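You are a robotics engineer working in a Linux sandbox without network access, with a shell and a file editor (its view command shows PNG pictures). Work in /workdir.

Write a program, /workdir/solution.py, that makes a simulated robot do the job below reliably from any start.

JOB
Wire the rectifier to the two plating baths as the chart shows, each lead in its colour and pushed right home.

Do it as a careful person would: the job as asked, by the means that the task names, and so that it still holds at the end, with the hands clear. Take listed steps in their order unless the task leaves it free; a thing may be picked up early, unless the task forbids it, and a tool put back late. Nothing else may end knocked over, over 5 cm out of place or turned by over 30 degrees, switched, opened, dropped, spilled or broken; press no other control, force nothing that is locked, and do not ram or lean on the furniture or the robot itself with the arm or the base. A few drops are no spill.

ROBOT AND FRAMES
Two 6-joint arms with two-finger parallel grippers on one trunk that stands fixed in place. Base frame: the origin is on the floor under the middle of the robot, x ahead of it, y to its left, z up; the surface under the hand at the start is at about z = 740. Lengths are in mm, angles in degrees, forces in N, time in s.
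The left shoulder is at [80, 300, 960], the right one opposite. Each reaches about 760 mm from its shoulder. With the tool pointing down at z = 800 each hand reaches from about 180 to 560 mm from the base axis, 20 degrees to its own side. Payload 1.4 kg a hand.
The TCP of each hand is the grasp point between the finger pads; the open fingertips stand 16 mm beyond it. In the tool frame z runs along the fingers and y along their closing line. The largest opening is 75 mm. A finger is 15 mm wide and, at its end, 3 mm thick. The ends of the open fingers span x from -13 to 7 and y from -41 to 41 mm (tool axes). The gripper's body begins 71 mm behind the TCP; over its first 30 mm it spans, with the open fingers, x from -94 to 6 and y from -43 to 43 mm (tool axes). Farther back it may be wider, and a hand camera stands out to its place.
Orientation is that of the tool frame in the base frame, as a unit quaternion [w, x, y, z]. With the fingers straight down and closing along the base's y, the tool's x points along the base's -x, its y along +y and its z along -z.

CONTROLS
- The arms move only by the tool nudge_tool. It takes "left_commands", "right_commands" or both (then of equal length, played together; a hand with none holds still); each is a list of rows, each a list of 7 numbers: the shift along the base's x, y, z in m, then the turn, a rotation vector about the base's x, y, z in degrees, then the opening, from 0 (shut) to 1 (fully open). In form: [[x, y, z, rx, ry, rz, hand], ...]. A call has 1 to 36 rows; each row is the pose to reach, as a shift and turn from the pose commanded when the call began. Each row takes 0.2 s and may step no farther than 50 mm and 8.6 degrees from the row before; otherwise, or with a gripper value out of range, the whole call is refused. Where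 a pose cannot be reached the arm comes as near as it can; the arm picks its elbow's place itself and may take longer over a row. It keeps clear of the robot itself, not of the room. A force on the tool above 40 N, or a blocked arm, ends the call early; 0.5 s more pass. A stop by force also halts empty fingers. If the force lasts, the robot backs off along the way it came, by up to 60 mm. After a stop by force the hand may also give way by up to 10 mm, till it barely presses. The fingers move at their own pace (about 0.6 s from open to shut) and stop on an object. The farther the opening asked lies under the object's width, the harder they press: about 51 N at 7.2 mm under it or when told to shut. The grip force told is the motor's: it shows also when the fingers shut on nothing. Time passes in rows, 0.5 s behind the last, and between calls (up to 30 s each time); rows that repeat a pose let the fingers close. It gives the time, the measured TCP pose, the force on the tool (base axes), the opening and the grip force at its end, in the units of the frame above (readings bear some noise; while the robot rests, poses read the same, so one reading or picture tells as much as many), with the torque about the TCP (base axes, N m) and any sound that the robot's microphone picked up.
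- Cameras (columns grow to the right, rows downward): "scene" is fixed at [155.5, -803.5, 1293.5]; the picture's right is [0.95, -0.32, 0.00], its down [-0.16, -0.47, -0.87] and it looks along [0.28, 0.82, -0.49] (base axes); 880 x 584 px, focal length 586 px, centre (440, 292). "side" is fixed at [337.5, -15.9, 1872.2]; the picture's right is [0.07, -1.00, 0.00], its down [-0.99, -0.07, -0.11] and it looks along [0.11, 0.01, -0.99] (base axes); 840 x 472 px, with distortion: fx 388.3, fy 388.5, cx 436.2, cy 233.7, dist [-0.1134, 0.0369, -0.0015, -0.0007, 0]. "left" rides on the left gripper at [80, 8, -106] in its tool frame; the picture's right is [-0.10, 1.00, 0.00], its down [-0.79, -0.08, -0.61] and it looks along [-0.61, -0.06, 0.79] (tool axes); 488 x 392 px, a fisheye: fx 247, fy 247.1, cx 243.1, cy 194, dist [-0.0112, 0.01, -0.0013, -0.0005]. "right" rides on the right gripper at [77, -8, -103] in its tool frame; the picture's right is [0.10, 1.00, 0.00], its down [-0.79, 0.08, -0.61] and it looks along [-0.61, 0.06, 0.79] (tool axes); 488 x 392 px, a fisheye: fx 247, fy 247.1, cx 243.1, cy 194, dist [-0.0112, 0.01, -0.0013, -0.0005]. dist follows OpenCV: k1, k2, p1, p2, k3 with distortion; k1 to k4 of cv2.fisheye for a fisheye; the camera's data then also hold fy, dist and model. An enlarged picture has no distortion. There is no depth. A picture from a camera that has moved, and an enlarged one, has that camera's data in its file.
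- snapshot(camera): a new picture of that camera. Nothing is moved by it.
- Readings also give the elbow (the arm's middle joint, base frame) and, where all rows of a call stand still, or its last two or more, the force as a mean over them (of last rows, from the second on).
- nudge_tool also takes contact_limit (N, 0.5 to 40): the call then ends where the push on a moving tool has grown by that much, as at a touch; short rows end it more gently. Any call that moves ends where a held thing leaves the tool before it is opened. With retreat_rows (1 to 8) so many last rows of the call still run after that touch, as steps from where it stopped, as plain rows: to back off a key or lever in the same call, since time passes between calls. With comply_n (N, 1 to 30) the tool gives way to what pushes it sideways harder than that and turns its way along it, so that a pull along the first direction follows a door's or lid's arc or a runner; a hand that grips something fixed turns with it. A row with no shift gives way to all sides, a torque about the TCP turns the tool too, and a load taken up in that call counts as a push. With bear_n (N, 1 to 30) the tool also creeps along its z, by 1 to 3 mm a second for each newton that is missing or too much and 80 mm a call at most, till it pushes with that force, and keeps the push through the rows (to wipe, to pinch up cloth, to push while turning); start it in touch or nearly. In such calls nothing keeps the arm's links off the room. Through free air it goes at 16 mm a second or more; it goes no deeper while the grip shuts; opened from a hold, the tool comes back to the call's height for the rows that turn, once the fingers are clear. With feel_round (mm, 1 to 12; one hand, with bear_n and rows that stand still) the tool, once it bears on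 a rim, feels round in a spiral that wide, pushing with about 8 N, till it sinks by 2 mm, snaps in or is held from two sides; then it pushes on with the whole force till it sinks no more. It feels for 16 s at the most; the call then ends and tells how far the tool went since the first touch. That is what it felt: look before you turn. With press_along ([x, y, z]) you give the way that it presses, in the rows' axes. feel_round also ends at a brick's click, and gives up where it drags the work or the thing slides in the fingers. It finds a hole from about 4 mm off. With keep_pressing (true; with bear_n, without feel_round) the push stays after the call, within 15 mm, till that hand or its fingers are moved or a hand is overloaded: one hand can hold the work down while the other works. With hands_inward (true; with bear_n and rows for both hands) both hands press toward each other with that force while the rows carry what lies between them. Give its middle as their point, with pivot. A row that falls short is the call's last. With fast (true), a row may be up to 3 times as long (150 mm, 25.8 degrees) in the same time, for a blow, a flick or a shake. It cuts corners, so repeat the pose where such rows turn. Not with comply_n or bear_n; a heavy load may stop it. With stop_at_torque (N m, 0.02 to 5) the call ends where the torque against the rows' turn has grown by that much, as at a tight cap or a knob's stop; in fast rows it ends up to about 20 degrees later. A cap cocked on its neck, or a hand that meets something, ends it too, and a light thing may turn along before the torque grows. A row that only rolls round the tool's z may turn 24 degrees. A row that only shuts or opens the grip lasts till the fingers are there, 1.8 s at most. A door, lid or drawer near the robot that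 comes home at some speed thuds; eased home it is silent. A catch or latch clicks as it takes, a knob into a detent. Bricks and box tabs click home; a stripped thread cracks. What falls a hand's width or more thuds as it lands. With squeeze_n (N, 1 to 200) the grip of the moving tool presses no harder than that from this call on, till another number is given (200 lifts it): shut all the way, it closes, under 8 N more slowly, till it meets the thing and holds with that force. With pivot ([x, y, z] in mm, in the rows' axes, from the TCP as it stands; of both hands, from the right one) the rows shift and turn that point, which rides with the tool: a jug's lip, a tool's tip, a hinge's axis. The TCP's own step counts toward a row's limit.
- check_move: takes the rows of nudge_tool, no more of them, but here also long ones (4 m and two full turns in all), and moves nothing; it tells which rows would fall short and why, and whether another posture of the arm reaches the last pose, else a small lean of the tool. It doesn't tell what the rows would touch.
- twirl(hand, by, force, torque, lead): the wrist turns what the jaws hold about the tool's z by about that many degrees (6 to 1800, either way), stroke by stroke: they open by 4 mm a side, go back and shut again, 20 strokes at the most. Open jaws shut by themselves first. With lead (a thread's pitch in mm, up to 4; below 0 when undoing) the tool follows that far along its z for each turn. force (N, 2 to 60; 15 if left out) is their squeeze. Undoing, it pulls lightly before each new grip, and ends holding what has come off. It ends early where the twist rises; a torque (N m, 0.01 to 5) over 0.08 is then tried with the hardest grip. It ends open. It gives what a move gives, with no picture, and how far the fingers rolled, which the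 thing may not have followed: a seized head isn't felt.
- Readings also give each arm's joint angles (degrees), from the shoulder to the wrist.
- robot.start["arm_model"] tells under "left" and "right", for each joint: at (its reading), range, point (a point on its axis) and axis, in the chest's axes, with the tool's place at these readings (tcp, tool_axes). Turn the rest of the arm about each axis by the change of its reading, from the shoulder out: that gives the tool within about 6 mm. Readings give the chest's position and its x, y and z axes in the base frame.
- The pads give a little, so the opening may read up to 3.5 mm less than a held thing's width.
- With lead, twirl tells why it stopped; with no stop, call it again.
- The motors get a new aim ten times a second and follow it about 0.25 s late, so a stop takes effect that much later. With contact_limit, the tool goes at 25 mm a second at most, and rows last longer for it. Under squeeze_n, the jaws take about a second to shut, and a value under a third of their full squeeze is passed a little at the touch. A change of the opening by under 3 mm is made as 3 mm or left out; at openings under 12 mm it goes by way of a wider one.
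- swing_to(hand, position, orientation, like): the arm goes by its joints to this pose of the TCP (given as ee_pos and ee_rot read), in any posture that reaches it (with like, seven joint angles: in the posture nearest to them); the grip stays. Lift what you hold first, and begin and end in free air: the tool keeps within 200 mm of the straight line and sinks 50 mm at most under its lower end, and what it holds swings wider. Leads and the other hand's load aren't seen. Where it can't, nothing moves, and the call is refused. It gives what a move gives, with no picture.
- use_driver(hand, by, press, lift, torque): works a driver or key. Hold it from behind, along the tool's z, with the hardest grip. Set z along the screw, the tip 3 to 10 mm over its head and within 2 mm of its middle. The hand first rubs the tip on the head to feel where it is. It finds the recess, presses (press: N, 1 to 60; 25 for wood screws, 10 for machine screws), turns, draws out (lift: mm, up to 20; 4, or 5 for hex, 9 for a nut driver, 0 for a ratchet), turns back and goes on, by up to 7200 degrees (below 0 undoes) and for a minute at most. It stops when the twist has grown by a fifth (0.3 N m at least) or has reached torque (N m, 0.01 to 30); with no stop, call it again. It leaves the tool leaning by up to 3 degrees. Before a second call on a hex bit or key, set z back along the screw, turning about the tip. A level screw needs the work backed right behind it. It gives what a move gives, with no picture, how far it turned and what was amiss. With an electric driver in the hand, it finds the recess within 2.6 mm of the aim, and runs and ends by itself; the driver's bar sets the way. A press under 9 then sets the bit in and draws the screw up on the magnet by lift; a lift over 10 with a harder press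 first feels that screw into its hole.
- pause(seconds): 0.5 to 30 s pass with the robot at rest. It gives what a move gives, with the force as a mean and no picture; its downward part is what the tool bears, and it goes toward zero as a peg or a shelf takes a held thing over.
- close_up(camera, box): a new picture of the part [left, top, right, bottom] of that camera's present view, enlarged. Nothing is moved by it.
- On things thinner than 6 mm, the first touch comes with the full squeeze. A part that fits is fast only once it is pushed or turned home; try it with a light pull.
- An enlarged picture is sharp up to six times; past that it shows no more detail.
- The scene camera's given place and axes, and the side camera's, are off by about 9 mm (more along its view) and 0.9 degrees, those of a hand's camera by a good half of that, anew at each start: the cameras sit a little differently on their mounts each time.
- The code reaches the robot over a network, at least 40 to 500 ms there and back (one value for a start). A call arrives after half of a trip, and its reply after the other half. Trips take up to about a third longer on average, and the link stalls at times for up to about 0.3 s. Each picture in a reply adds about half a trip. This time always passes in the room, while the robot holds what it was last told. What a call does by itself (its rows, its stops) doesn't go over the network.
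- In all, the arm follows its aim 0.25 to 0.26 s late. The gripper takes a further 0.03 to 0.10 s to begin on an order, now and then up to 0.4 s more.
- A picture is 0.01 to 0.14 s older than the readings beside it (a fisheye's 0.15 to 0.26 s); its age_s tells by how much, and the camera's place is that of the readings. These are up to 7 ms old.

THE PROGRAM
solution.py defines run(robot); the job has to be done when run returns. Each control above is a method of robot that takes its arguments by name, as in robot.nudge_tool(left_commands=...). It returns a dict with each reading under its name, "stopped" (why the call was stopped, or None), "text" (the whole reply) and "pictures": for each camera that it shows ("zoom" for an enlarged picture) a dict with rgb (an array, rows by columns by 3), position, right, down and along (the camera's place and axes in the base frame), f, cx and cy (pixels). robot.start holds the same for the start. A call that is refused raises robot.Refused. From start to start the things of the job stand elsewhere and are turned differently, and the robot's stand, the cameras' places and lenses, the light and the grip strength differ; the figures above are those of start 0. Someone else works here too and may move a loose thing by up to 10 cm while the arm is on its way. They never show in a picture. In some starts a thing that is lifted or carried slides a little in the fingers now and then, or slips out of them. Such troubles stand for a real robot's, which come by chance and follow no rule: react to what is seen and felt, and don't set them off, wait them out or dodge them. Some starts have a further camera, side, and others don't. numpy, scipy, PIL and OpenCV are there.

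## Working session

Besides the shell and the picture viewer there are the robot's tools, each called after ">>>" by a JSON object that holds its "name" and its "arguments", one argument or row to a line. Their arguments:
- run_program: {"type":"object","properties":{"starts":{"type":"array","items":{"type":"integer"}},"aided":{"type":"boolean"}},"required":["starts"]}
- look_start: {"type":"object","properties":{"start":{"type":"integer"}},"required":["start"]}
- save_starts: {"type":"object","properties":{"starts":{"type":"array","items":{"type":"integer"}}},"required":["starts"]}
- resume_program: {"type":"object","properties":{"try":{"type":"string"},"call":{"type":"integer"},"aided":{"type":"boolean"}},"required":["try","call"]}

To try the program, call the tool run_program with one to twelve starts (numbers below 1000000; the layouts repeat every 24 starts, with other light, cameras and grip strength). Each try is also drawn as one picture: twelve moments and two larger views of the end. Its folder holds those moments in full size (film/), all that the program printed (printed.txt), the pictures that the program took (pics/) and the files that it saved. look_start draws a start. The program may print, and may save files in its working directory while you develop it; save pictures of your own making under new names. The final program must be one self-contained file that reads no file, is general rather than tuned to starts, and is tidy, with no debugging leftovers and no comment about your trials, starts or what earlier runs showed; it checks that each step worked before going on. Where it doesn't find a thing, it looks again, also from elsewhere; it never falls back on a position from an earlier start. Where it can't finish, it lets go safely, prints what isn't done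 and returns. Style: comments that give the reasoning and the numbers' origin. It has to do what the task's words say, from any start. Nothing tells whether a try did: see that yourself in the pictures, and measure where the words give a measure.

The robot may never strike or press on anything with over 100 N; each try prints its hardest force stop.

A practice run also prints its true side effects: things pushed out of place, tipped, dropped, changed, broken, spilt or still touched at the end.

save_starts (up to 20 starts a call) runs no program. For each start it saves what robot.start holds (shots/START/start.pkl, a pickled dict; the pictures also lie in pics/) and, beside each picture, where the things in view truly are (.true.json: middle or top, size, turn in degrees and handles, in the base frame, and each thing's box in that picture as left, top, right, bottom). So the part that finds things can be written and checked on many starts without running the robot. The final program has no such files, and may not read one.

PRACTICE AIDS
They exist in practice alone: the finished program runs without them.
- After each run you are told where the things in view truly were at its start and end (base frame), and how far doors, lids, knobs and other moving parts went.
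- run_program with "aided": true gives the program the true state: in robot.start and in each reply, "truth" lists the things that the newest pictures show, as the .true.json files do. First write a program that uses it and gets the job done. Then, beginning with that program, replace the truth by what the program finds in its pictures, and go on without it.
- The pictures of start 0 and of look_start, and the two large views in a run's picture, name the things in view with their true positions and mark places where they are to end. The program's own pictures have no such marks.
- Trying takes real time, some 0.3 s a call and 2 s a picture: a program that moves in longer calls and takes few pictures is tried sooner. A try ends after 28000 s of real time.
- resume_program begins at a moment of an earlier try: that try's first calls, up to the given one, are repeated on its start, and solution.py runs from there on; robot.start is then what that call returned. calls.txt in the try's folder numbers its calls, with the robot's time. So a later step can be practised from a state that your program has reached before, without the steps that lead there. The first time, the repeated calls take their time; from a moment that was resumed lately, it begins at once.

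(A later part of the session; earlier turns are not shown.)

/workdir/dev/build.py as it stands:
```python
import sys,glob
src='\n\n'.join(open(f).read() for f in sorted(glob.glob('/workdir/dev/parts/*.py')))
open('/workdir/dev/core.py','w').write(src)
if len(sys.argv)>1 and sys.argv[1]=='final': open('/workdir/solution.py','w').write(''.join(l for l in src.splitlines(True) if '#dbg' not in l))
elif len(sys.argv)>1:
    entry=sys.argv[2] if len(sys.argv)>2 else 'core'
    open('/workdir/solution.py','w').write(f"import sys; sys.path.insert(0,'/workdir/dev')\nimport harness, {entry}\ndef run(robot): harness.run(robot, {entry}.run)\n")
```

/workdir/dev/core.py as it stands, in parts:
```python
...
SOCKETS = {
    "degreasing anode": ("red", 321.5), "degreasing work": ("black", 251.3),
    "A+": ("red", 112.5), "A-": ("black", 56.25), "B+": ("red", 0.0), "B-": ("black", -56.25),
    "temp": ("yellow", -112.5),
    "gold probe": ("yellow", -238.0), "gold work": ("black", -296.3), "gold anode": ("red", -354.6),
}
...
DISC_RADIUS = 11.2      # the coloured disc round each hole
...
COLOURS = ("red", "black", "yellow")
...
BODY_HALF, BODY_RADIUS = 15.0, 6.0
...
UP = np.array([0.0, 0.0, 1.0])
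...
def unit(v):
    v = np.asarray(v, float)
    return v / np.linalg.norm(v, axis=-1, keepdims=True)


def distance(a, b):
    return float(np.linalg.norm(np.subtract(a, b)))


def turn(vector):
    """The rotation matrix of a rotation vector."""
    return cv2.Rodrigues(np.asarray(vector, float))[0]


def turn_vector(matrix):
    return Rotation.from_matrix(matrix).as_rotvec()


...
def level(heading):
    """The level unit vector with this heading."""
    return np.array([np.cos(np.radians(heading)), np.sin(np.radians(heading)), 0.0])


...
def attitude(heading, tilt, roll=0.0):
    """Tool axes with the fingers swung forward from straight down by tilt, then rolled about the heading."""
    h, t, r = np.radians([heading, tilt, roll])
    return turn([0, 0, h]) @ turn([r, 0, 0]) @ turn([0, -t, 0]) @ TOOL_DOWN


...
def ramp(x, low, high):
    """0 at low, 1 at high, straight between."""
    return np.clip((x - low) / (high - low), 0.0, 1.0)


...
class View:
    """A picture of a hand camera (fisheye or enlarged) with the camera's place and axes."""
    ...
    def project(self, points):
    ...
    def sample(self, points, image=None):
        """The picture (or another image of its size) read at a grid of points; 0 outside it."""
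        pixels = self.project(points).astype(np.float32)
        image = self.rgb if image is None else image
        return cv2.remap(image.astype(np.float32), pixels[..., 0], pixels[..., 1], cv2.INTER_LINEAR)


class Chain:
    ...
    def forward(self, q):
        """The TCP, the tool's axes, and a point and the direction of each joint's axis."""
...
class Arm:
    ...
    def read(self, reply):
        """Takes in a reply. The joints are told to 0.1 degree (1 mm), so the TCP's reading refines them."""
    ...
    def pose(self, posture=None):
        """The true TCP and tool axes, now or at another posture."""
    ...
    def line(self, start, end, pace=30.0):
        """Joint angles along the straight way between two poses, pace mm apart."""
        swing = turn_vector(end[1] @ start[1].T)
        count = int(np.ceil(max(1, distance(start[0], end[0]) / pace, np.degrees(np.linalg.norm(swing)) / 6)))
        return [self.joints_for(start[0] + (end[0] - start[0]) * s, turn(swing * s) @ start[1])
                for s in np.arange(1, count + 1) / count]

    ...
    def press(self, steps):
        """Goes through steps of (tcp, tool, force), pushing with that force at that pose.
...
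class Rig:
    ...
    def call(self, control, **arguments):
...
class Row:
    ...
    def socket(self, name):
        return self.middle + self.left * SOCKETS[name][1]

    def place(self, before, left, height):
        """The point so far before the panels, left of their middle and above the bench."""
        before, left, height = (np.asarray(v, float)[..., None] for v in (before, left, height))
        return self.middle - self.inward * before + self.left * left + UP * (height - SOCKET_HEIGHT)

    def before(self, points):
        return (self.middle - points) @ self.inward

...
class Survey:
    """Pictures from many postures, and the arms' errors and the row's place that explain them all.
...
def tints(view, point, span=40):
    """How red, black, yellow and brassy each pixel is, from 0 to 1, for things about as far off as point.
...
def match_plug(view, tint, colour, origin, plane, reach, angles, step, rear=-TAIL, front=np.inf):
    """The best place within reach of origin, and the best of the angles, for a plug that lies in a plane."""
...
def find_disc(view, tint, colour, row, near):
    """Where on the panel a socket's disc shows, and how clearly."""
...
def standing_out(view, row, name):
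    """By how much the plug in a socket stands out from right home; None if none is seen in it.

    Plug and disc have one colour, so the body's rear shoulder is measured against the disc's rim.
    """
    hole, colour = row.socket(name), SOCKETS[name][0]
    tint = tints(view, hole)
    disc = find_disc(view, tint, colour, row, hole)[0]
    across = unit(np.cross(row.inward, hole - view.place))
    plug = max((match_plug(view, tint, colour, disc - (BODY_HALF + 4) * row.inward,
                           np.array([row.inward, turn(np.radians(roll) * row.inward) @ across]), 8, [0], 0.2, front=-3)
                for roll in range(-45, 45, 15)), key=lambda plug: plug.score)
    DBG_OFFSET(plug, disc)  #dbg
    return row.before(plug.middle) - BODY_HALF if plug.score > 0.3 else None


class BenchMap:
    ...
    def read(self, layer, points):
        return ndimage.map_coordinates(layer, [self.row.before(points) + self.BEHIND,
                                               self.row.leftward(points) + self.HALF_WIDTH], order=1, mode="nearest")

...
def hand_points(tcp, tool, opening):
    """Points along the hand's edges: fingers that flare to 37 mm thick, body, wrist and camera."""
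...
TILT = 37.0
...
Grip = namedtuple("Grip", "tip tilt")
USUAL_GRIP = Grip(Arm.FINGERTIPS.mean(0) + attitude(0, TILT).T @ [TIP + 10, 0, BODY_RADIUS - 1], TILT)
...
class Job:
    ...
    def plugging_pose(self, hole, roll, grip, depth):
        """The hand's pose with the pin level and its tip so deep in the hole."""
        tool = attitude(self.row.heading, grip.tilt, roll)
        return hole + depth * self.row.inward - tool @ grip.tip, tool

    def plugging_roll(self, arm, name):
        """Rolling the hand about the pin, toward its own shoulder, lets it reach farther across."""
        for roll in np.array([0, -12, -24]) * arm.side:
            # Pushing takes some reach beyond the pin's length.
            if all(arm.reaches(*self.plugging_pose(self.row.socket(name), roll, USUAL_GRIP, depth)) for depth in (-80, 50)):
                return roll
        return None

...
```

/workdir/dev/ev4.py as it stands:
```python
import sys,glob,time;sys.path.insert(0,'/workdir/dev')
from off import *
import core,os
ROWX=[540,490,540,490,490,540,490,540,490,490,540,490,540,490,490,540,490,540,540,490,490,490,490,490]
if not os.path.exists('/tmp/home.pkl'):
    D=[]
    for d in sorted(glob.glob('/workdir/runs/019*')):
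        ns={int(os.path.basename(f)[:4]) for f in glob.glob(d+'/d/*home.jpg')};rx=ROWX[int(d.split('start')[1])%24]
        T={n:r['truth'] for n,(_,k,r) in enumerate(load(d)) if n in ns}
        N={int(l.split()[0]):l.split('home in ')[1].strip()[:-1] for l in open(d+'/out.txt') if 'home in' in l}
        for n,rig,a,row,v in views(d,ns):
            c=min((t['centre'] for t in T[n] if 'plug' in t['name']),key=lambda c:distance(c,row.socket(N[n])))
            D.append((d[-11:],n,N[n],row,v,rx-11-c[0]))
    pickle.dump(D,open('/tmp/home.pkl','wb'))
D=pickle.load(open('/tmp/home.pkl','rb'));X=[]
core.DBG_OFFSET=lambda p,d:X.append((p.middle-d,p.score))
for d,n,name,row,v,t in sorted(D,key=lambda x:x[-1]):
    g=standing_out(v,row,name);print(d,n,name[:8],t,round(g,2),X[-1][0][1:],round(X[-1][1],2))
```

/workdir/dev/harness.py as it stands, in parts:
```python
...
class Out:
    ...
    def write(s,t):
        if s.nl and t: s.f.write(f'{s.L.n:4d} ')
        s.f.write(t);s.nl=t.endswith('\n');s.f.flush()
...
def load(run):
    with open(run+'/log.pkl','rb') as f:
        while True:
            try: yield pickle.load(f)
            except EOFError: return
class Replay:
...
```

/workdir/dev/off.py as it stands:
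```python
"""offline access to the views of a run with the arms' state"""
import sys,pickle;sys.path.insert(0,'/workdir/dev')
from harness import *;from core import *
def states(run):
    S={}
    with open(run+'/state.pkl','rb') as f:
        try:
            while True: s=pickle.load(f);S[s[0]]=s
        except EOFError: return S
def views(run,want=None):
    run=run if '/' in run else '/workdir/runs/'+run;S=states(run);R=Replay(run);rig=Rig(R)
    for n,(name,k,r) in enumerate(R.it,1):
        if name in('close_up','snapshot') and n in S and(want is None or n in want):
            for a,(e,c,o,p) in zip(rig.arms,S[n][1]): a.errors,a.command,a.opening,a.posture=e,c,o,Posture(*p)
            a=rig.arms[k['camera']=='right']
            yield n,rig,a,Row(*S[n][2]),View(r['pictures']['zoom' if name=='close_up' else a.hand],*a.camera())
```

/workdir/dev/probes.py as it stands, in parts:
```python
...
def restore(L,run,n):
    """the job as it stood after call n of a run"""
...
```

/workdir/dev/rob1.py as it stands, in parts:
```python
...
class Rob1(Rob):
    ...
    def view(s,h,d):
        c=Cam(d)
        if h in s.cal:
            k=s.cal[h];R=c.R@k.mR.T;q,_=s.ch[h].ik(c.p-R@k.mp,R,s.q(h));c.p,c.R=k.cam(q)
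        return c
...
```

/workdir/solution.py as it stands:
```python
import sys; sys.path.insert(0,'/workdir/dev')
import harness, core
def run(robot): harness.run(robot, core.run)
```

```bash
cd /workdir && sed -i 's/round(g,2)/g and round(g,2)/' dev/ev4.py && python3 dev/ev4.py | head -8; sed -n '/^def plug_stencils/,/^def find_lying/p' dev/core.py | tail -36
```

```text
/019_start1 92 degreasi 0.0 None [-7.69 -1.85] 0.0
/019_start1 130 A+ 0.0 None [-7.86 -0.9 ] 0.0
/019_start1 165 gold pro 0.0 None [1.78 7.82] 0.0
/019_start1 200 degreasi 0.0 None [-7.78 -1.41] 0.0
/019_start1 271 gold ano 0.0 None [2.42 7.65] 0.0
/019_start1 310 B+ 0.0 -1.4 [-0.09  0.37] 0.61
/019_start1 345 gold wor 0.0 None [2.32 7.68] 0.0
/019_start1 379 B- 0.0 -1.6 [ 0.07 -0.2 ] 0.63
        fine = np.zeros((4 * half + 2,) * 2, np.uint8)
        cv2.fillConvexPoly(fine, cv2.convexHull(np.int32(np.round((2 * flat + 0.5) * 16))), 1, shift=4)
        return cv2.resize(np.float32(fine), None, fx=0.5, fy=0.5, interpolation=cv2.INTER_AREA)

    plastic = outline((max(rear, 1 - BODY_HALF), square), (BODY_HALF - 1.5, square), (BODY_HALF, 0.75 * square))
    if rear < -BODY_HALF:
        plastic = np.maximum(plastic, outline((-BODY_HALF, 4.5 * circle), (-TAIL, 3 * circle)))
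    pin = outline((BODY_HALF, PIN_RADIUS * circle), (TIP - 1.5, PIN_RADIUS * circle), (TIP - 0.2, 0.9 * circle))
    # A yellow plug's own cord looks like a pin, but goes on where a pin ends.
    beyond = outline((TIP + 2, 3 * circle), (TIP + 9, 4 * circle)) * (colour == "yellow")
    along = (np.indices(pin.shape).T - half) @ plane @ axis * step
    stencils = []
    for cover, bare, blur in ((plastic, 0, 3.0), (pin * (1 - plastic), beyond * (1 - pin), 2.0)):
        stencil = cover - 0.7 * cv2.GaussianBlur(cover, (0, 0), blur / step) * (1 - plastic * (1 - cover)) - 0.5 * bare
        stencil *= (rear + 2 < along) & (along < front)
        stencils.append(stencil / max(1, np.sum(stencil * cover)))
    return stencils


def match_plug(view, tint, colour, origin, plane, reach, angles, step, rear=-TAIL, front=np.inf):
    """The best place within reach of origin, and the best of the angles, for a plug that lies in a plane."""
    spare = int(reach / step)
    half = int(42 / step) + spare
    sheet = view.sample(origin + (np.indices((2 * half + 1,) * 2).T - half) * step @ plane, tint)
    layers = [np.ascontiguousarray(sheet[..., k]) for k in (COLOURS.index(colour), BRASS)]
    found = []
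    for angle in angles:
        axis = level(angle)[:2] @ plane
        plastic, pin = (cv2.matchTemplate(layer, stencil, cv2.TM_CCORR) for layer, stencil
                        in zip(layers, plug_stencils(colour, axis, plane, origin - view.place, step, rear, front)))
        _, score, _, spot = cv2.minMaxLoc(0.65 * plastic + 0.35 * pin)
        found.append(Plug(colour, origin + (np.array(spot) - spare) * step @ plane, axis, score))
    return max(found, key=lambda plug: plug.score)


def find_lying_plug(view, tint, colour, near, reach, headings):
```

```bash
cd /workdir && sed -i 's/and n in S and/and n-1 in S and/; s/S\[n\]\[1\]/S[n-1][1]/; s/S\[n\]\[2\]/S[n-1][2]/' dev/off.py && rm -f /tmp/home.pkl && time python3 dev/ev4.py | paste - - 
```

```text
/019_start1 92 degreasi 0.0 -2.0 [0.07 0.2 ] 0.57	/019_start1 130 A+ 0.0 -1.4 [-0.01 -0.4 ] 0.59
/019_start1 165 gold pro 0.0 -1.8 [0.01 0.4 ] 0.62	/019_start1 200 degreasi 0.0 -1.6 [0.05 0.  ] 0.63
/019_start1 271 gold ano 0.0 -2.6 [0.04 0.  ] 0.62	/019_start1 310 B+ 0.0 -1.4 [-0.09  0.37] 0.61
/019_start1 345 gold wor 0.0 -2.0 [0.04 0.  ] 0.61	/019_start1 379 B- 0.0 -1.6 [ 0.07 -0.2 ] 0.63
019_start15 92 gold ano 0.0 -1.8 [-0.04  0.2 ] 0.62	019_start15 162 B+ 0.0 -1.0 [-0.04 -0.2 ] 0.56
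019_start16 127 temp 0.0 -1.8 [-0.07  0.4 ] 0.6	019_start16 163 degreasi 0.0 -1.2 [-0.02  0.  ] 0.51
019_start16 201 A+ 0.0 -0.6 [-0.05 -0.2 ] 0.54	019_start16 238 B- 0.0 -1.6 [-0.02  0.  ] 0.63
019_start16 272 gold wor 0.0 -1.6 [ 0.05 -0.6 ] 0.64	019_start16 308 gold ano 0.0 -2.0 [-0.02  0.  ] 0.63
019_start17 96 gold pro 0.0 -1.8 [-0.09  0.  ] 0.63	019_start17 128 temp 0.0 -1.4 [-0.11  0.2 ] 0.6
019_start17 163 degreasi 0.0 -1.2 [-0.09  0.  ] 0.56	019_start17 200 A+ 0.0 -0.6 [-0.18 -0.8 ] 0.56
/019_start2 91 degreasi 0.0 -1.6 [-0.14  0.  ] 0.53	/019_start2 129 A+ 0.0 -1.2 [-0.16 -0.2 ] 0.53
/019_start2 164 gold ano 0.0 -1.8 [-0.18  0.4 ] 0.62	/019_start4 91 A+ 0.0 -1.4 [-0.05 -0.2 ] 0.56
/019_start4 128 gold pro 0.0 -1.8 [-0.05  0.2 ] 0.61	/019_start4 162 degreasi 0.0 -2.2 [-0.   0.2] 0.62
/019_start5 100 B+ 0.0 -1.4 [-0.1  0.2] 0.62	/019_start5 164 degreasi 0.0 -1.4 [-0.08  0.  ] 0.55
/019_start5 195 A+ 0.0 -0.8 [-0.04  0.4 ] 0.54	/019_start5 226 gold pro 0.0 -1.6 [-0.08  0.  ] 0.62
/019_start5 258 temp 0.0 -1.0 [-0.08  0.  ] 0.59	/019_start5 292 gold wor 0.0 -1.6 [-0.13  0.4 ] 0.63
/019_start5 332 B- 0.0 -1.6 [-0.1  0.2] 0.62	/019_start5 369 A- 0.0 -1.0 [-0.13 -0.4 ] 0.63
/019_start6 203 B- 0.0 -1.6 [-0.09  0.  ] 0.63	019_start16 91 gold pro 1.0 -0.8 [ 0.  -0.2] 0.62
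/019_start5 132 gold ano 1.0 -1.0 [-0.06 -0.2 ] 0.62	/019_start5 404 degreasi 1.0 -0.2 [-0.06  0.2 ] 0.63
/019_start6 94 temp 1.0 -0.4 [-0.14  0.4 ] 0.59	/019_start6 133 A+ 1.0 -0.4 [-0.07  0.2 ] 0.56
/019_start6 167 gold wor 1.0 -0.8 [-0.11  0.2 ] 0.62	019_start17 232 gold ano 2.0 -0.8 [-0.09  0.  ] 0.62
/019_start4 204 A- 2.0 0.6 [0.01 0.4 ] 0.61	/019_start1 236 A- 3.0 1.0 [0.05 0.  ] 0.61
real	0m13.183s
user	0m13.203s
sys	0m0.751s
```

```bash
cd /workdir && python3 - <<'E'
import sys,pickle;sys.path.insert(0,'/workdir/dev')
from off import *
import core
D=pickle.load(open('/tmp/home.pkl','rb'));print({d[0]:d[3].numbers.round(1).tolist() for d in D})
X=[];core.DBG_OFFSET=lambda p,d:X.append((p,d));ims=[]
for d,n,name,row,v,t in D:
    if (d[-7:],n) in(('_start1',271),('start16',201),('start17',200),('_start5',369),('_start1',345),('start17',232)):
        g=standing_out(v,row,name);p,disc=X[-1];Z=2;im=cv2.resize(v.rgb[...,::-1],None,fx=Z,fy=Z,interpolation=cv2.INTER_CUBIC)
        ti=cv2.resize(tints(v,disc)[...,COLOURS.index(SOCKETS[name][0])],None,fx=Z,fy=Z);ti=np.uint8(cv2.merge([ti]*3)*200)
        pr=lambda P:tuple(((v.project(P)+.5)*Z-.5).round().astype(int))
        for I in(im,ti):
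            for a in range(0,360,15): cv2.circle(I,pr(disc+DISC_RADIUS*level(a)[:2]@[row.left,UP]),1,(0,255,0),-1)
            for a in range(0,360,30):
                for u,r in((-15,4.5),(-25,3)): cv2.circle(I,pr(p.middle+u*row.inward+r*level(a)[:2]@[row.left,UP]),1,(255,255,0),-1)
        x,y=pr(p.middle-3*row.inward);ims.append(np.hstack([I[y-130:y+130,x-320:x+320][::-1,::-1] for I in(im,ti)]));print(d,n,g,t,v.rgb.shape)
cv2.imwrite('v/a.png',np.vstack(ims))
E
```

```text
{'/019_start1': [493.5, 46.7, -0.2], '019_start15': [543.3, 100.1, 0.1], '019_start16': [500.5, -47.9, 0.1], '019_start17': [538.5, -94.8, 0.4], '/019_start2': [540.0, -43.9, 0.6], '/019_start4': [486.4, 48.9, 0.1], '/019_start5': [544.4, 2.1, 0.3], '/019_start6': [498.0, -0.1, 0.4]}
/019_start1 271 -2.599999999999925 0.0 (488, 488, 3)
/019_start1 345 -1.999999999999952 0.0 (488, 488, 3)
019_start16 201 -0.6000000000000032 0.0 (488, 488, 3)
019_start17 200 -0.6000000000000547 0.0 (488, 488, 3)
019_start17 232 -0.7999999999999616 2.0 (488, 488, 3)
/019_start5 369 -0.9999999999999503 0.0 (488, 488, 3)
```

View /workdir/v/a.png

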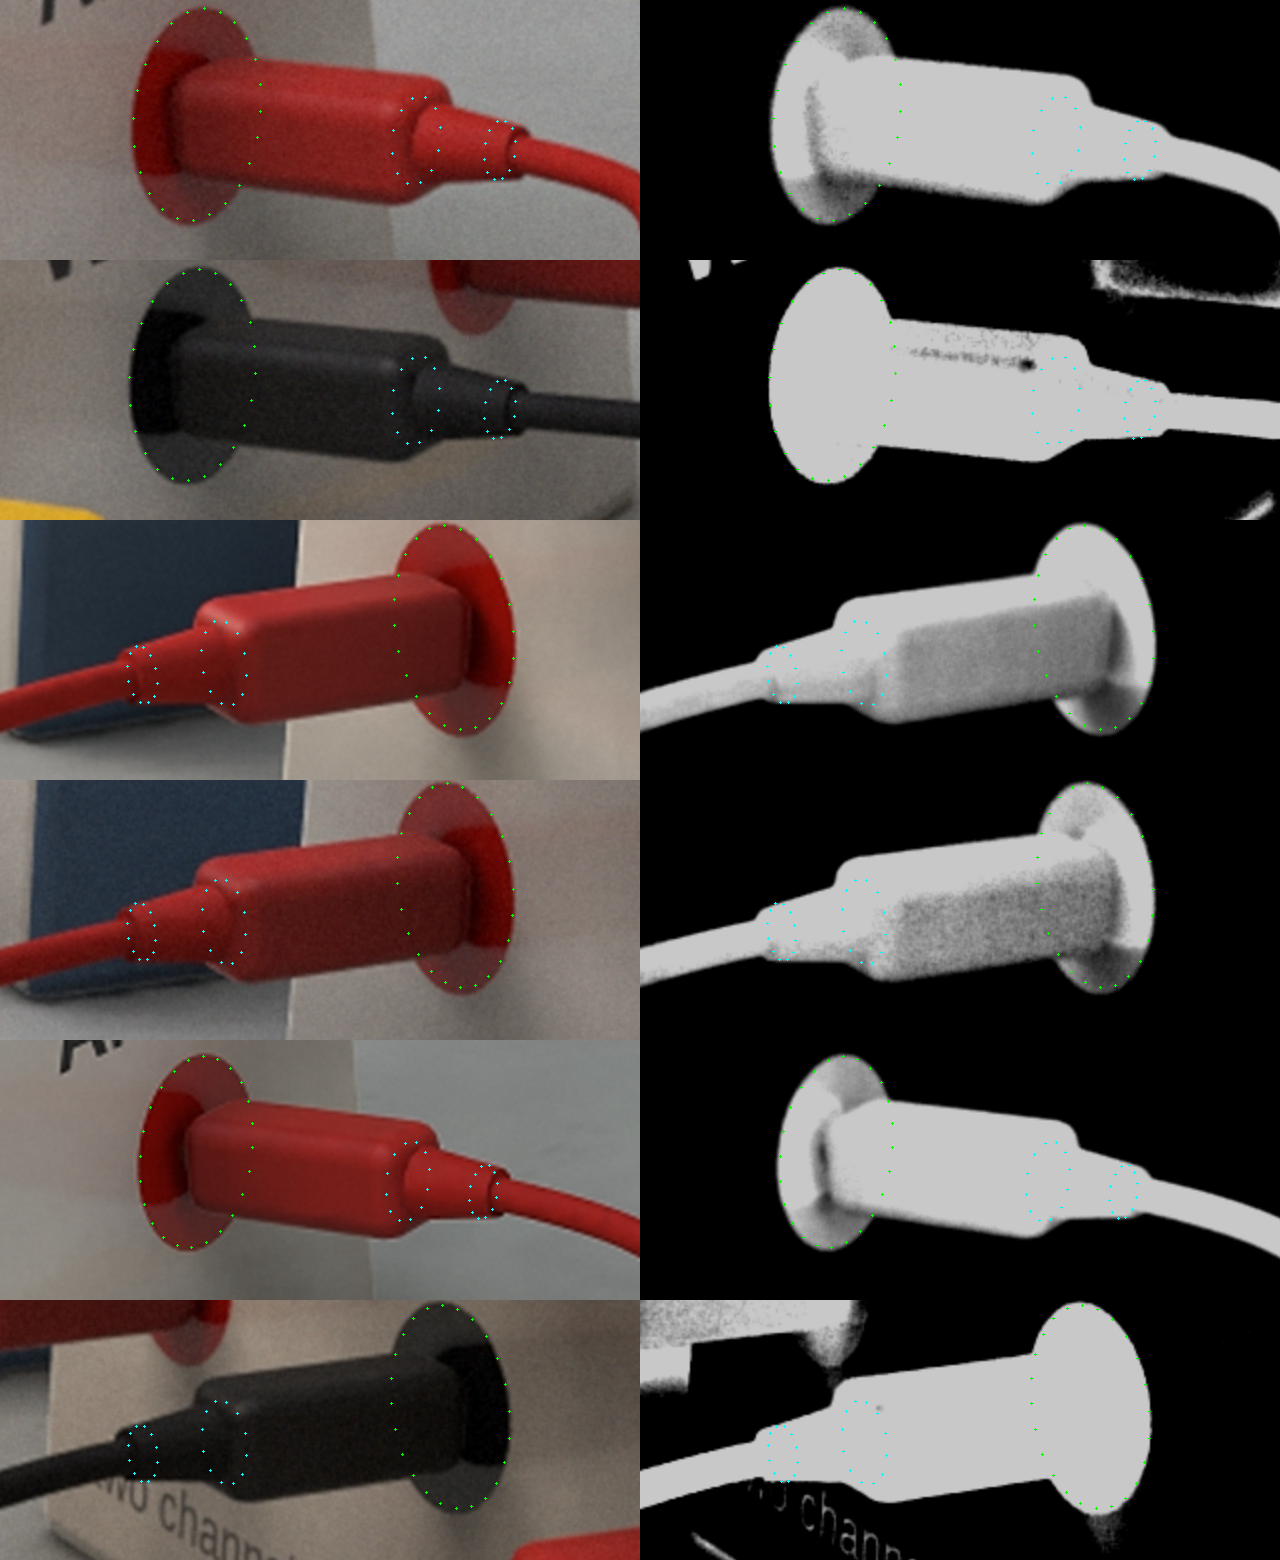

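```bash
cd /workdir && cat > /tmp/e.py <<'E'
import sys,pickle;sys.path.insert(0,'/workdir/dev')
from off import *
D=pickle.load(open('/tmp/home.pkl','rb'))
def f1(view,row,name,lo,hi,front,rear=-TAIL):
    hole, colour = row.socket(name), SOCKETS[name][0]
    tint = ramp(tints(view, hole),lo,hi)
    disc = find_disc(view, tint, colour, row, hole)[0]
    across = unit(np.cross(row.inward, hole - view.place))
    plug = max((match_plug(view, tint, colour, disc - (BODY_HALF + 4) * row.inward,np.array([row.inward, turn(np.radians(roll) * row.inward) @ across]), 8, [0], 0.25, rear=rear,front=front) for roll in range(-45, 45, 15)), key=lambda plug: plug.score)
    return row.before(plug.middle) - BODY_HALF
def f2(view,row,name,lo,hi,w2):
    hole, colour = row.socket(name), SOCKETS[name][0]
    tint = ramp(tints(view, hole),lo,hi)
    disc = find_disc(view, tint, colour, row, hole)[0]
    across = unit(np.cross(row.inward, hole - view.place))
    out,aside=np.mgrid[20:58:0.2,-9:9:0.2][...,None]
    w=view.sample(disc-out*row.inward+aside*across,tint[...,COLOURS.index(colour)]).sum(1)*0.2
    a=-ndimage.gaussian_filter1d(w,8,order=1);b=-ndimage.gaussian_filter1d(w,3,order=1)
    s=a[:-50]+w2*b[50:]
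    return 20+0.2*s.argmax()-30
T=np.array([d[-1] for d in D])
for fn,a in((f1,(.2,.45,-3)),(f1,(.3,.6,-3)),(f1,(.2,.45,-7)),(f1,(.2,.45,-7,-23)),(f2,(.2,.45,0)),(f2,(.2,.45,1)),(f2,(.2,.45,2)),(f2,(0,1,2))):
    g=np.array([fn(d[4],d[3],d[2],*a) for d in D]);e=g-T;print(fn.__name__,a,e[T==0].mean().round(2),e[T==0].std().round(2),np.ptp(e[T==0]).round(1),(g-e[T==0].mean())[np.argsort(T,kind='stable')][-9:])
E
python3 /tmp/e.py
```

```text
f1 (0.2, 0.45, -3) -1.41 0.38 1.7 [0.66 0.66 1.41 0.91 0.91 0.66 0.91 2.41 2.41]
f1 (0.3, 0.6, -3) -1.64 0.45 1.8 [0.64 0.64 1.39 1.64 0.89 0.64 0.89 2.14 2.64]
f1 (0.2, 0.45, -7) -1.39 0.4 1.8 [0.64 0.64 1.39 0.14 0.89 0.64 0.89 2.39 2.39]
f1 (0.2, 0.45, -7, -23) -1.39 0.42 2.0 [0.64 0.64 1.39 0.14 0.89 0.64 0.89 2.39 2.39]
f2 (0.2, 0.45, 0) 1.25 2.87 17.6 [ 0.35 -0.05  0.95 -0.05  0.35  0.55  0.35  1.75  2.15]
f2 (0.2, 0.45, 1) 1.7 2.54 11.2 [ 0.3 -0.1  0.9 11.3  0.3  0.5  0.1  1.7  2.3]
f2 (0.2, 0.45, 2) -5.81 5.78 19.6 [-2.19 -2.39 -1.59 18.81 -1.99 -1.99 -2.19 -0.99 -0.59]
f2 (0, 1, 2) -6.33 5.7 19.8 [-1.67 -1.87 -1.27 19.53 -1.67 -1.67 -1.67 -0.47 -0.07]
```

```bash
cd /workdir && python3 - <<'E'
p='dev/parts/d_sight.py';s=open(p).read()
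s=s.replace("""    Plug and disc have one colour, so the body's rear shoulder is measured against the disc's rim.
""","""    Plug and disc have one colour, so the body's rear shoulder is measured against the disc's rim. The
    shoulder is rounder than its stencil, which makes a flush plug seem 1.4 +- 0.4 mm too deep.
""")
s=s.replace("""    tint = tints(view, hole)
    disc = find_disc""","""    tint = ramp(tints(view, hole), 0.2, 0.45)
    disc = find_disc""").replace("8, [0], 0.2, front=-3)","8, [0], 0.25, front=-3)").replace("    DBG_OFFSET(plug, disc)  #dbg\n","").replace("- BODY_HALF if plug.score > 0.3","- BODY_HALF + 1.4 if plug.score > 0.35")
open(p,'w').write(s)
E
cat > dev/x2.py <<'E'
from core import *
import probes,os
RUN,N,NAME,H,HELD,TL=eval(open('/workdir/dev/x2.txt').read())
def run(L):
    job=probes.restore(L,RUN,N);arm=job.rig.arms[H];row=job.row;hole=row.socket(NAME);roll=job.plugging_roll(arm,NAME)
    grip=Grip(USUAL_GRIP.tip+attitude(0,TILT).T@HELD,TL);axes=np.array([row.inward,row.left,UP]);R=[];call=job.rig.call
    def c(n,**k): r=call(n,**k);R.append(r);return r
    job.rig.call=c
    def tip():
        tcp, tool = arm.pose()
        return axes @ (tcp + tool @ grip.tip - hole)
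    def step(depth, force, rock=0.0):
        return *job.plugging_pose(hole, roll, grip._replace(tilt=grip.tilt + rock), depth), np.dot(force, axes)
    def ang(): return axes@np.degrees(turn_vector(arm.pose()[1]@step(0,[0,0,0])[1].T))*[1,-1,1]
    def true():
        return min((t['centre'] for t in R[-1]['truth'] if 'plug' in t['name']),key=lambda c:distance(c,hole))[0]%50-21
    hole = hole + tip()[1:] @ axes[1:];print('in',tip(),ang(),true())
    arm.press([step(d, [6, 0, 0]) for d in np.linspace(tip()[0], 14, 4)]);print('slid',tip(),ang(),true())
    last=6
    for F,rocks in((8,(1,2,3,2,1,0,-1,-2,-3,-2,-1,0)),(12,(1,2,3,2,1,0,-1,-2,-1,0)),(16,(1,2,3,2,1,0,-1,-2,-1,0)),(19,(1,2,3,2,1,0,-1,0))):
        for k in rocks:
            arm.press([step(tip()[0]-.22*last+1,[F,0,0],k)]);last=F
            print(F,k,tip()-[.22*F,0,0],ang(),true(),R[-1][arm.hand+'_wrist_force'],R[-1][arm.hand+'_wrist_torque'])
E
dev/s 019 15 114 118; dev/s 019 17 240 262
```

```text
 115    held [-1.5 -0.  -0.5] 37.0 0.77 disc [-0.   2.   0.2] 0.87
 117    lined [-2.37 -0.67 -0.23]
 118    touch [ 6.6   1.16 -0.24]
 118    in left [ 6.6   1.16 -0.24]

 244    hover [-2.  6.  0.] -1.5 0.87
 247    down [-0.42  1.43  1.83] (37.0, 0, 0)
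 248    shut [0.23 0.38 2.14] 11.0
 251    onlooker 380 55
 256    held [-2.8 -0.  -0.2] 37.0 0.83 disc [ 0.  -0.4  1.2] 0.88
 258    lined [-2.56  0.41  0.24]
 259    touch [1.69 0.84 2.07]
 260    sway 0 [1.98 0.6  1.7 ]
 261    sway 1.8 [ 8.14 -2.11  0.18]
 261    in right [ 8.14 -2.11  0.18]
```

```bash
cd /workdir && dev/s 019 15 98 100; echo "'019_start15',118,'B+',0,[-1.5,0,-0.5],37" > dev/x2.txt && python3 dev/build.py dev x2
```

```text
  99    plan [495. 170.] B+ left (37.0, 0, 0) True 1.7
```

>>> {"name": "resume_program", "arguments": {
  "try": "019_start15",
  "call": 118,
  "aided": true
}}

```text
start 15: the program ran to its end; ended at 186 s after 1 calls; force stops 0; side effects: line red4 a is still touched; picture: runs/020_start15/film.png
truly, at the start (base frame, mm): red lead middle [452.0, 140.0, 743.0]; red plug middle [443.0, 392.0, 746.0], turned 82.0 degrees; red plug middle [466.0, -111.0, 746.0], turned -57.0 degrees; black lead middle [322.0, 129.0, 743.0]; black plug middle [321.0, 380.0, 746.0], turned 16.0 degrees; black plug middle [326.0, -121.0, 746.0], turned 154.0 degrees; yellow lead middle [434.0, 9.0, 742.0]; yellow plug middle [424.0, 261.0, 746.0], turned 72.0 degrees; yellow plug middle [460.0, -241.0, 746.0], turned 73.0 degrees; black lead middle [300.0, -35.0, 743.0]; black plug middle [312.0, 216.0, 746.0], turned -59.0 degrees; black plug middle [290.0, -286.0, 746.0], turned 7.0 degrees; red lead middle [464.0, 16.0, 743.0]; red plug middle [515.0, 260.0, 746.0], turned 138.0 degrees; red plug middle [423.0, -227.0, 746.0], turned 12.0 degrees
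truly, at the end (base frame, mm): red lead middle [425.0, 144.0, 744.0]; red plug middle [443.0, 391.0, 746.0], turned 140.0 degrees; red plug middle [444.0, -93.0, 747.0], turned -62.0 degrees; black lead middle [322.0, 129.0, 743.0]; black plug middle [321.0, 380.0, 746.0], turned 16.0 degrees; black plug middle [326.0, -121.0, 746.0], turned 154.0 degrees; yellow lead middle [433.0, 9.0, 742.0]; yellow plug middle [424.0, 261.0, 746.0], turned 76.0 degrees; yellow plug middle [461.0, -240.0, 746.0], turned 114.0 degrees; black lead middle [300.0, -35.0, 743.0]; black plug middle [312.0, 216.0, 746.0], turned -59.0 degrees; black plug middle [290.0, -286.0, 746.0], turned 7.0 degrees; red lead middle [431.0, -82.0, 758.0]; red plug middle [517.0, 100.0, 785.0], turned -5.0 degrees; red plug middle [529.0, -253.0, 785.0], turned -160.0 degrees; wiring chart middle [878.0, 94.0, 1013.0], turned -89.0 degrees
CRASH
```

```bash
cd /workdir && cat runs/020_start15/out.txt | cut -c1-150
```

```text
   1 Traceback (most recent call last):
  File "/workdir/dev/harness.py", line 29, in run
    fn(L)
    ~~^^^
  File "/workdir/dev/x2.py", line 17, in run
    hole = hole + tip()[1:] @ axes[1:];print('in',tip(),ang(),true())
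                                                              ~~~~^^
  File "/workdir/dev/x2.py", line 16, in true
    return min((t['centre'] for t in R[-1]['truth'] if 'plug' in t['name']),key=lambda c:distance(c,hole))[0]%50-21
                                     ~^^^^
IndexError: list index out of range
   1 
   1 wall 1 cpu 1
```

```bash
cd /workdir && sed -i 's/^    job.rig.call=c$/    job.rig.call=c;job.rig.rest()/; s/\[0\]%50-21/[0]%50-11/' dev/x2.py
```

```text
(no output)
```

>>> {"name": "resume_program", "arguments": {
  "try": "019_start15",
  "call": 118,
  "aided": true
}}

```text
start 15: the program ran to its end; ended at 196 s after 12 calls; force stops 0; side effects: line red4 a is still touched; picture: runs/021_start15/film.png
truly, at the start (base frame, mm): red lead middle [452.0, 140.0, 743.0]; red plug middle [443.0, 392.0, 746.0], turned 82.0 degrees; red plug middle [466.0, -111.0, 746.0], turned -57.0 degrees; black lead middle [322.0, 129.0, 743.0]; black plug middle [321.0, 380.0, 746.0], turned 16.0 degrees; black plug middle [326.0, -121.0, 746.0], turned 154.0 degrees; yellow lead middle [434.0, 9.0, 742.0]; yellow plug middle [424.0, 261.0, 746.0], turned 72.0 degrees; yellow plug middle [460.0, -241.0, 746.0], turned 73.0 degrees; black lead middle [300.0, -35.0, 743.0]; black plug middle [312.0, 216.0, 746.0], turned -59.0 degrees; black plug middle [290.0, -286.0, 746.0], turned 7.0 degrees; red lead middle [464.0, 16.0, 743.0]; red plug middle [515.0, 260.0, 746.0], turned 138.0 degrees; red plug middle [423.0, -227.0, 746.0], turned 12.0 degrees
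truly, at the end (base frame, mm): red lead middle [425.0, 145.0, 744.0]; red plug middle [443.0, 391.0, 746.0], turned 144.0 degrees; red plug middle [444.0, -93.0, 746.0], turned -65.0 degrees; black lead middle [322.0, 129.0, 743.0]; black plug middle [321.0, 380.0, 746.0], turned 16.0 degrees; black plug middle [326.0, -121.0, 746.0], turned 154.0 degrees; yellow lead middle [433.0, 9.0, 742.0]; yellow plug middle [424.0, 261.0, 746.0], turned 59.0 degrees; yellow plug middle [461.0, -240.0, 746.0], turned 100.0 degrees; black lead middle [300.0, -35.0, 743.0]; black plug middle [312.0, 216.0, 746.0], turned -59.0 degrees; black plug middle [290.0, -286.0, 746.0], turned 7.0 degrees; red lead middle [434.0, -80.0, 759.0]; red plug middle [523.0, 100.0, 786.0], turned 174.0 degrees; red plug middle [529.0, -253.0, 785.0], turned -164.0 degrees; wiring chart middle [878.0, 94.0, 1013.0], turned -89.0 degrees
CRASH
```

```bash
cd /workdir && cat runs/021_start15/out.txt | cut -c1-150
```

```text
   2 in [ 6.6 -0.   0. ] [0.03 0.36 0.06] 6.0
   3 slid [13.11  0.29  0.4 ] [-0.37  0.34  0.25] 11.0
   4 8 1 [13.    0.78  1.26] [-0.28  1.08  0.2 ] 12.0 [-4.2, -2.0, -0.7] [-0.08, 0.14, -0.02]
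   5 8 2 [13.04  1.07  1.41] [-0.35  1.73 -0.04] 12.0 [-3.6, -1.8, 0.4] [-0.14, 0.21, 0.01]
   6 8 3 [13.7   2.81  1.5 ] [-0.13  2.7   0.38] 12.0 [-2.4, -3.0, 2.3] [0.0, 0.69, -0.02]
   7 8 2 [13.57  2.56  0.91] [0.1  2.11 0.33] 12.0 [-13.4, 3.8, -0.3] [-0.05, 0.08, 0.07]
   8 8 1 [13.35  1.87  0.75] [0.23 1.45 0.23] 12.0 [-11.6, 1.6, -0.3] [0.02, 0.0, 0.07]
   9 8 0 [13.22  0.77  0.86] [0.25 0.6  0.27] 12.0 [-12.8, 2.5, 0.0] [0.01, -0.03, 0.0]
  10 8 -1 [12.75  0.11  0.96] [ 0.14 -0.41  0.11] 12.0 [-14.4, 2.7, -3.1] [0.0, 0.0, 0.06]
  11 8 -2 [12.81  0.22  0.23] [ 0.21 -1.58  0.01] 12.0 [-18.6, 4.0, -0.3] [0.01, -0.73, 0.07]
  12    > stopped in row 1 (left hand): the arm was blocked (hand on something outside); the commanded pose is now the measured one
  12 Traceback (most recent call last):
  File "/workdir/dev/harness.py", line 29, in run
    fn(L)
    ~~^^^
  File "/workdir/dev/x2.py", line 22, in run
    arm.press([step(tip()[0]-.22*last+1,[F,0,0],k)]);last=F
    ~~~~~~~~~^^^^^^^^^^^^^^^^^^^^^^^^^^^^^^^^^^^^^^^
  File "/workdir/dev/core.py", line 436, in press
    self.send(commands[1:])
    ~~~~~~~~~^^^^^^^^^^^^^^
  File "/workdir/dev/core.py", line 368, in send
    raise Trouble(f"the {self.hand} hand's move ended early ({reply['stopped'] or 'out of reach'})")
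core.Trouble: the left hand's move ended early (stopped in row 1 (left hand): the arm was blocked (hand on something outside); the commanded pose is n
  12 
  12 wall 20 cpu 0
```

```bash
cd /workdir && python3 - <<'E'
s=open('dev/x2.py').read();s=s[:s.index('    last=6')]+'''    last=6;ends={1:1.5,-1:-1.5};rock=0;side=1
    for F in np.arange(9,29,1.):
        d=tip()[0]-.22*last
        arm.press([step(d+1+.22*F*0,[F,0,0],k+.07*F) for k in np.linspace(rock,ends[side],6)[1:]]);last=F;rock=ends[side]
        tq=np.dot(R[-1][arm.hand+'_wrist_torque'],row.left)
        print(F,rock,tip()-[.22*F,0,0],ang(),true(),R[-1][arm.hand+'_wrist_force'],R[-1][arm.hand+'_wrist_torque'])
        ends[side]+=side*np.clip(0.5-side*tq,-0.5,0.4);side=-side
'''
open('dev/x2.py','w').write(s)
E
```

```text
(no output)
```

>>> {"name": "resume_program", "arguments": {
  "try": "019_start15",
  "call": 118,
  "aided": true
}}

```text
start 15: the program ran to its end; ended at 205 s after 13 calls; force stops 0; side effects: line red4 a is still touched; picture: runs/022_start15/film.png
truly, at the start (base frame, mm): red lead middle [452.0, 140.0, 743.0]; red plug middle [443.0, 392.0, 746.0], turned 82.0 degrees; red plug middle [466.0, -111.0, 746.0], turned -57.0 degrees; black lead middle [322.0, 129.0, 743.0]; black plug middle [321.0, 380.0, 746.0], turned 16.0 degrees; black plug middle [326.0, -121.0, 746.0], turned 154.0 degrees; yellow lead middle [434.0, 9.0, 742.0]; yellow plug middle [424.0, 261.0, 746.0], turned 72.0 degrees; yellow plug middle [460.0, -241.0, 746.0], turned 73.0 degrees; black lead middle [300.0, -35.0, 743.0]; black plug middle [312.0, 216.0, 746.0], turned -59.0 degrees; black plug middle [290.0, -286.0, 746.0], turned 7.0 degrees; red lead middle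 [464.0, 16.0, 743.0]; red plug middle [515.0, 260.0, 746.0], turned 138.0 degrees; red plug middle [423.0, -227.0, 746.0], turned 12.0 degrees
truly, at the end (base frame, mm): red lead middle [426.0, 145.0, 744.0]; red plug middle [443.0, 391.0, 746.0], turned 145.0 degrees; red plug middle [445.0, -93.0, 746.0], turned -66.0 degrees; black lead middle [322.0, 129.0, 743.0]; black plug middle [321.0, 380.0, 746.0], turned 16.0 degrees; black plug middle [326.0, -121.0, 746.0], turned 154.0 degrees; yellow lead middle [433.0, 9.0, 742.0]; yellow plug middle [424.0, 261.0, 746.0], turned 56.0 degrees; yellow plug middle [461.0, -240.0, 746.0], turned 100.0 degrees; black lead middle [300.0, -35.0, 743.0]; black plug middle [312.0, 216.0, 746.0], turned -59.0 degrees; black plug middle [290.0, -286.0, 746.0], turned 7.0 degrees; red lead middle [436.0, -80.0, 758.0]; red plug middle [528.0, 100.0, 785.0], turned 2.0 degrees; red plug middle [529.0, -253.0, 785.0], turned -165.0 degrees; wiring chart middle [878.0, 94.0, 1013.0], turned -89.0 degrees
CRASH
```

```bash
cd /workdir && cat runs/022_start15/out.txt | cut -c1-150 | grep -v "^ *File\|^    [~a-z]"
```

```text
   2 in [ 6.6 -0.   0. ] [0.03 0.36 0.06] 6.0
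   3 slid [13.11  0.29  0.4 ] [-0.37  0.34  0.25] 11.0
   4 9.0 1.5 [13.54  1.55  1.48] [-0.23  1.87  0.11] 12.0 [-3.4, -2.5, 0.2] [-0.07, 0.35, -0.06]
   5 10.0 -1.5 [13.4   0.37  1.1 ] [-0.15 -0.16 -0.02] 13.0 [-16.4, 2.1, 0.7] [-0.03, -0.11, 0.05]
   6 11.0 1.6499213478393857 [14.98  2.86  2.1 ] [-0.1   2.15  0.24] 13.0 [-7.4, -1.7, -0.5] [-0.17, 0.09, 0.0]
   7 12.0 -1.890033873120132 [14.27  0.44  0.93] [ 0.27 -0.49  0.27] 13.0 [-19.3, 1.9, 0.7] [0.06, 0.0, 0.04]
   8 13.0 2.0499213478393856 [15.48  2.89  2.67] [-0.38  2.81  0.32] 14.0 [-5.2, -3.7, -0.3] [0.01, 0.76, -0.05]
   9 14.0 -2.290033873120132 [14.88  0.49  1.35] [ 0.42 -0.35  0.19] 14.0 [-27.4, 7.0, -0.3] [-0.24, -1.06, -0.33]
  10 15.0 1.7899330980606027 [15.93  2.35  2.9 ] [-0.48  2.78  0.42] 14.0 [-8.5, -1.9, 0.4] [-0.11, 0.53, -0.07]
  11 16.0 -1.790033873120132 [16.47  0.8   1.91] [0.18 0.69 0.37] 15.0 [-24.0, 3.6, -1.3] [-0.31, -1.3, -0.22]
  12    > heard: snap
  12 17.0 1.7598094891119551 [18.21  1.44  3.46] [-0.37  3.09  0.19] 17.0 [-7.3, -3.8, -0.4] [0.05, 1.01, 0.06]
  13    > stopped in row 5 (left hand): the arm was blocked (hand on something outside); the commanded pose is now the measured one
  13 Traceback (most recent call last):
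core.Trouble: the left hand's move ended early (stopped in row 5 (left hand): the arm was blocked (hand on something outside); the commanded pose is n
  13 
  13 wall 38 cpu 1
```

```bash
cd /workdir; python3 - <<'E'
import sys,pickle;sys.path.insert(0,'/workdir/dev')
from off import *
nums,V=pickle.load(open('runs/019_start15/d/0099_map.pkl','rb'));row=Row(*nums)
R=Replay('runs/019_start15');rig=Rig(R);S=Survey(rig);row=S.run()
h,l=np.mgrid[220:-10:-0.7,440:-440:-0.7];P=row.place(0*h,l,h);ims=[]
for s in [s for s in S.shots if len(s.marks)>6][:4]:
    im=np.uint8(s.view.sample(P))[...,::-1].copy();print(s.view.place.round())
    for z in(100,126,150,175): cv2.line(im,(0,int((220-z)/.7)),(1300,int((220-z)/.7)),(0,255,0),1);cv2.putText(im,str(z),(0,int((220-z)/.7)),0,.4,(0,255,0))
    ims.append(im)
cv2.imwrite('v/a.png',np.vstack(ims))
E
```

```text
[ 182.  129. 1033.]
[300. 428. 902.]
[273. 276. 861.]
[279.  38. 894.]
```

View /workdir/v/a.png

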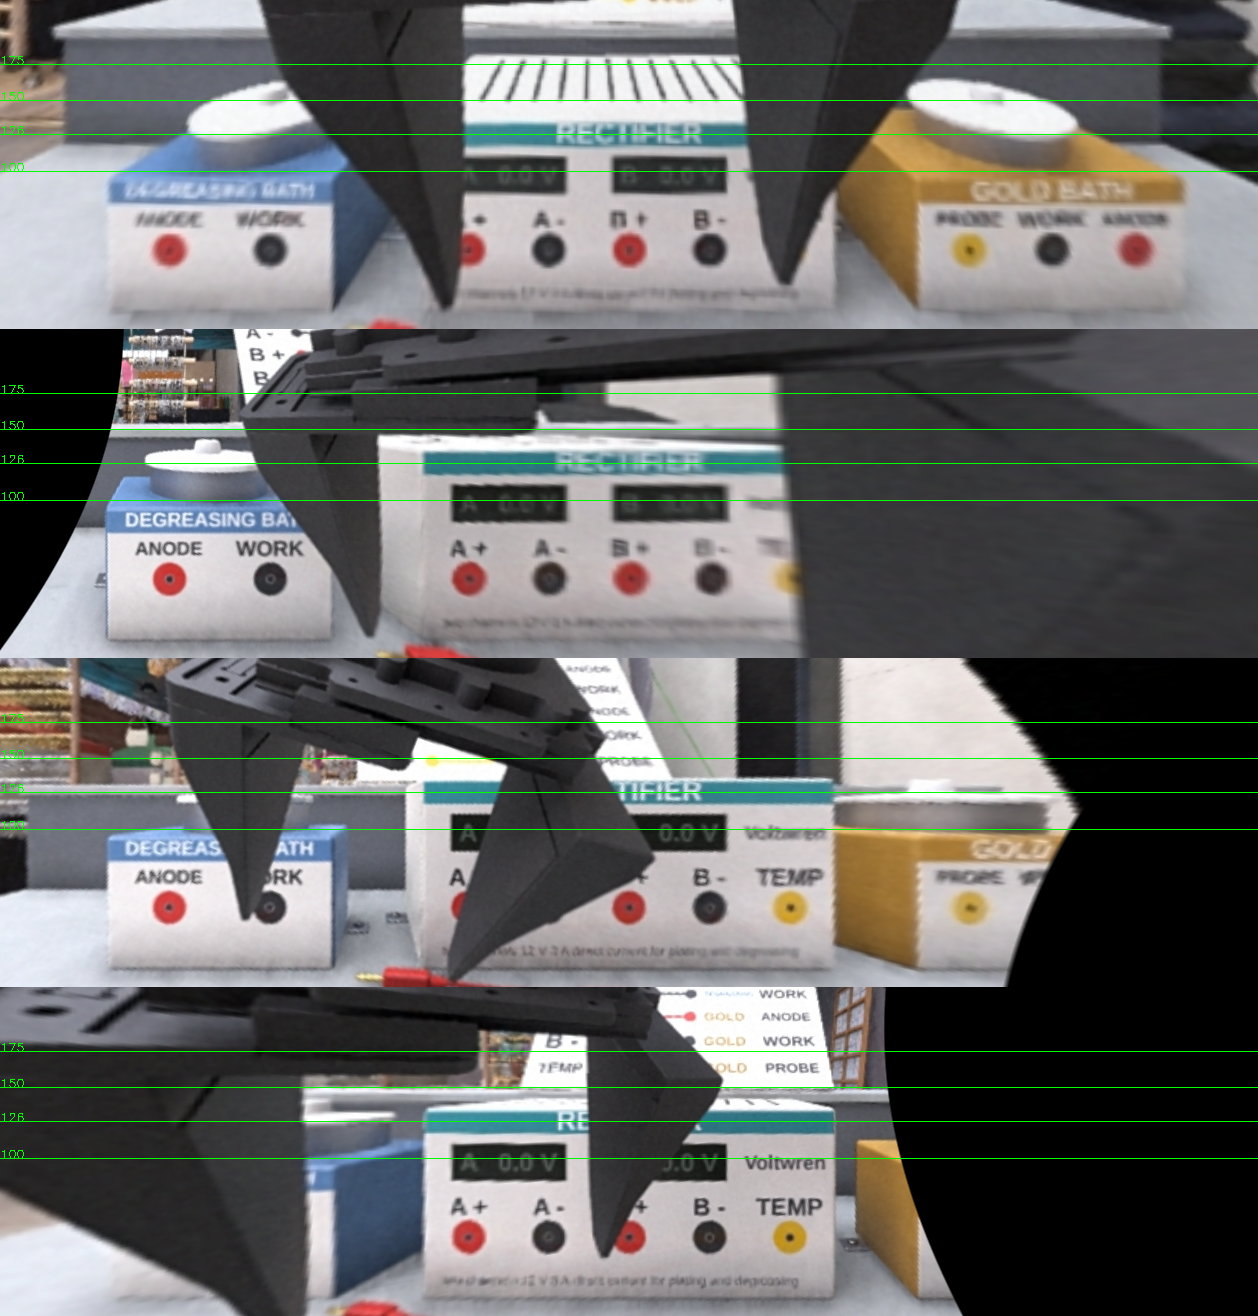

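```bash
cd /workdir && python3 - <<'E'
import sys,pickle;sys.path.insert(0,'/workdir/dev')
from off import *
R=Replay('runs/019_start6');rig=Rig(R);p=R.start['pictures']['scene'];v=View(p,np.array(p['position']),np.array([p[k] for k in('right','down','along')]).T)
a=rig.arms[1];tcp,tool,P,A=a.chain.forward(a.chain.at);print(P.round(),A.round(2),tcp)
Z=3;im=cv2.resize(v.rgb[...,::-1],None,fx=Z,fy=Z,interpolation=cv2.INTER_CUBIC);im=np.uint8(255*(im/255)**.55);pr=lambda P:tuple(((v.project(P)+.5)*Z).round().astype(int))
for q in P: cv2.circle(im,pr(q),5,(0,255,0),-1)
for d in(20,40,60,80): cv2.circle(im,pr(P[4]+[d,0,0]),3,(0,255,255),-1);cv2.circle(im,pr(P[4]+[0,0,-d/2]),3,(0,255,255),-1)
for q in hand_points(tcp,tool,75): cv2.circle(im,pr(q),2,(0,0,255),-1)
x,y=pr(P[4]);cv2.imwrite('v/a.png',im[max(0,y-420):y+700,x-1000:x+300])
E
```

```text
[[  60. -300.  919.]
 [  76. -311.  960.]
 [  92. -323. 1223.]
 [ 296. -464. 1271.]
 [ 329. -487. 1198.]
 [ 296. -465. 1162.]] [[ 0.    0.    1.  ]
 [ 0.57  0.82  0.  ]
 [ 0.57  0.82  0.  ]
 [ 0.57  0.82  0.  ]
 [-0.82  0.57 -0.01]
 [ 0.   -0.02 -1.  ]] [ 252.4 -466.8 1031. ]
```

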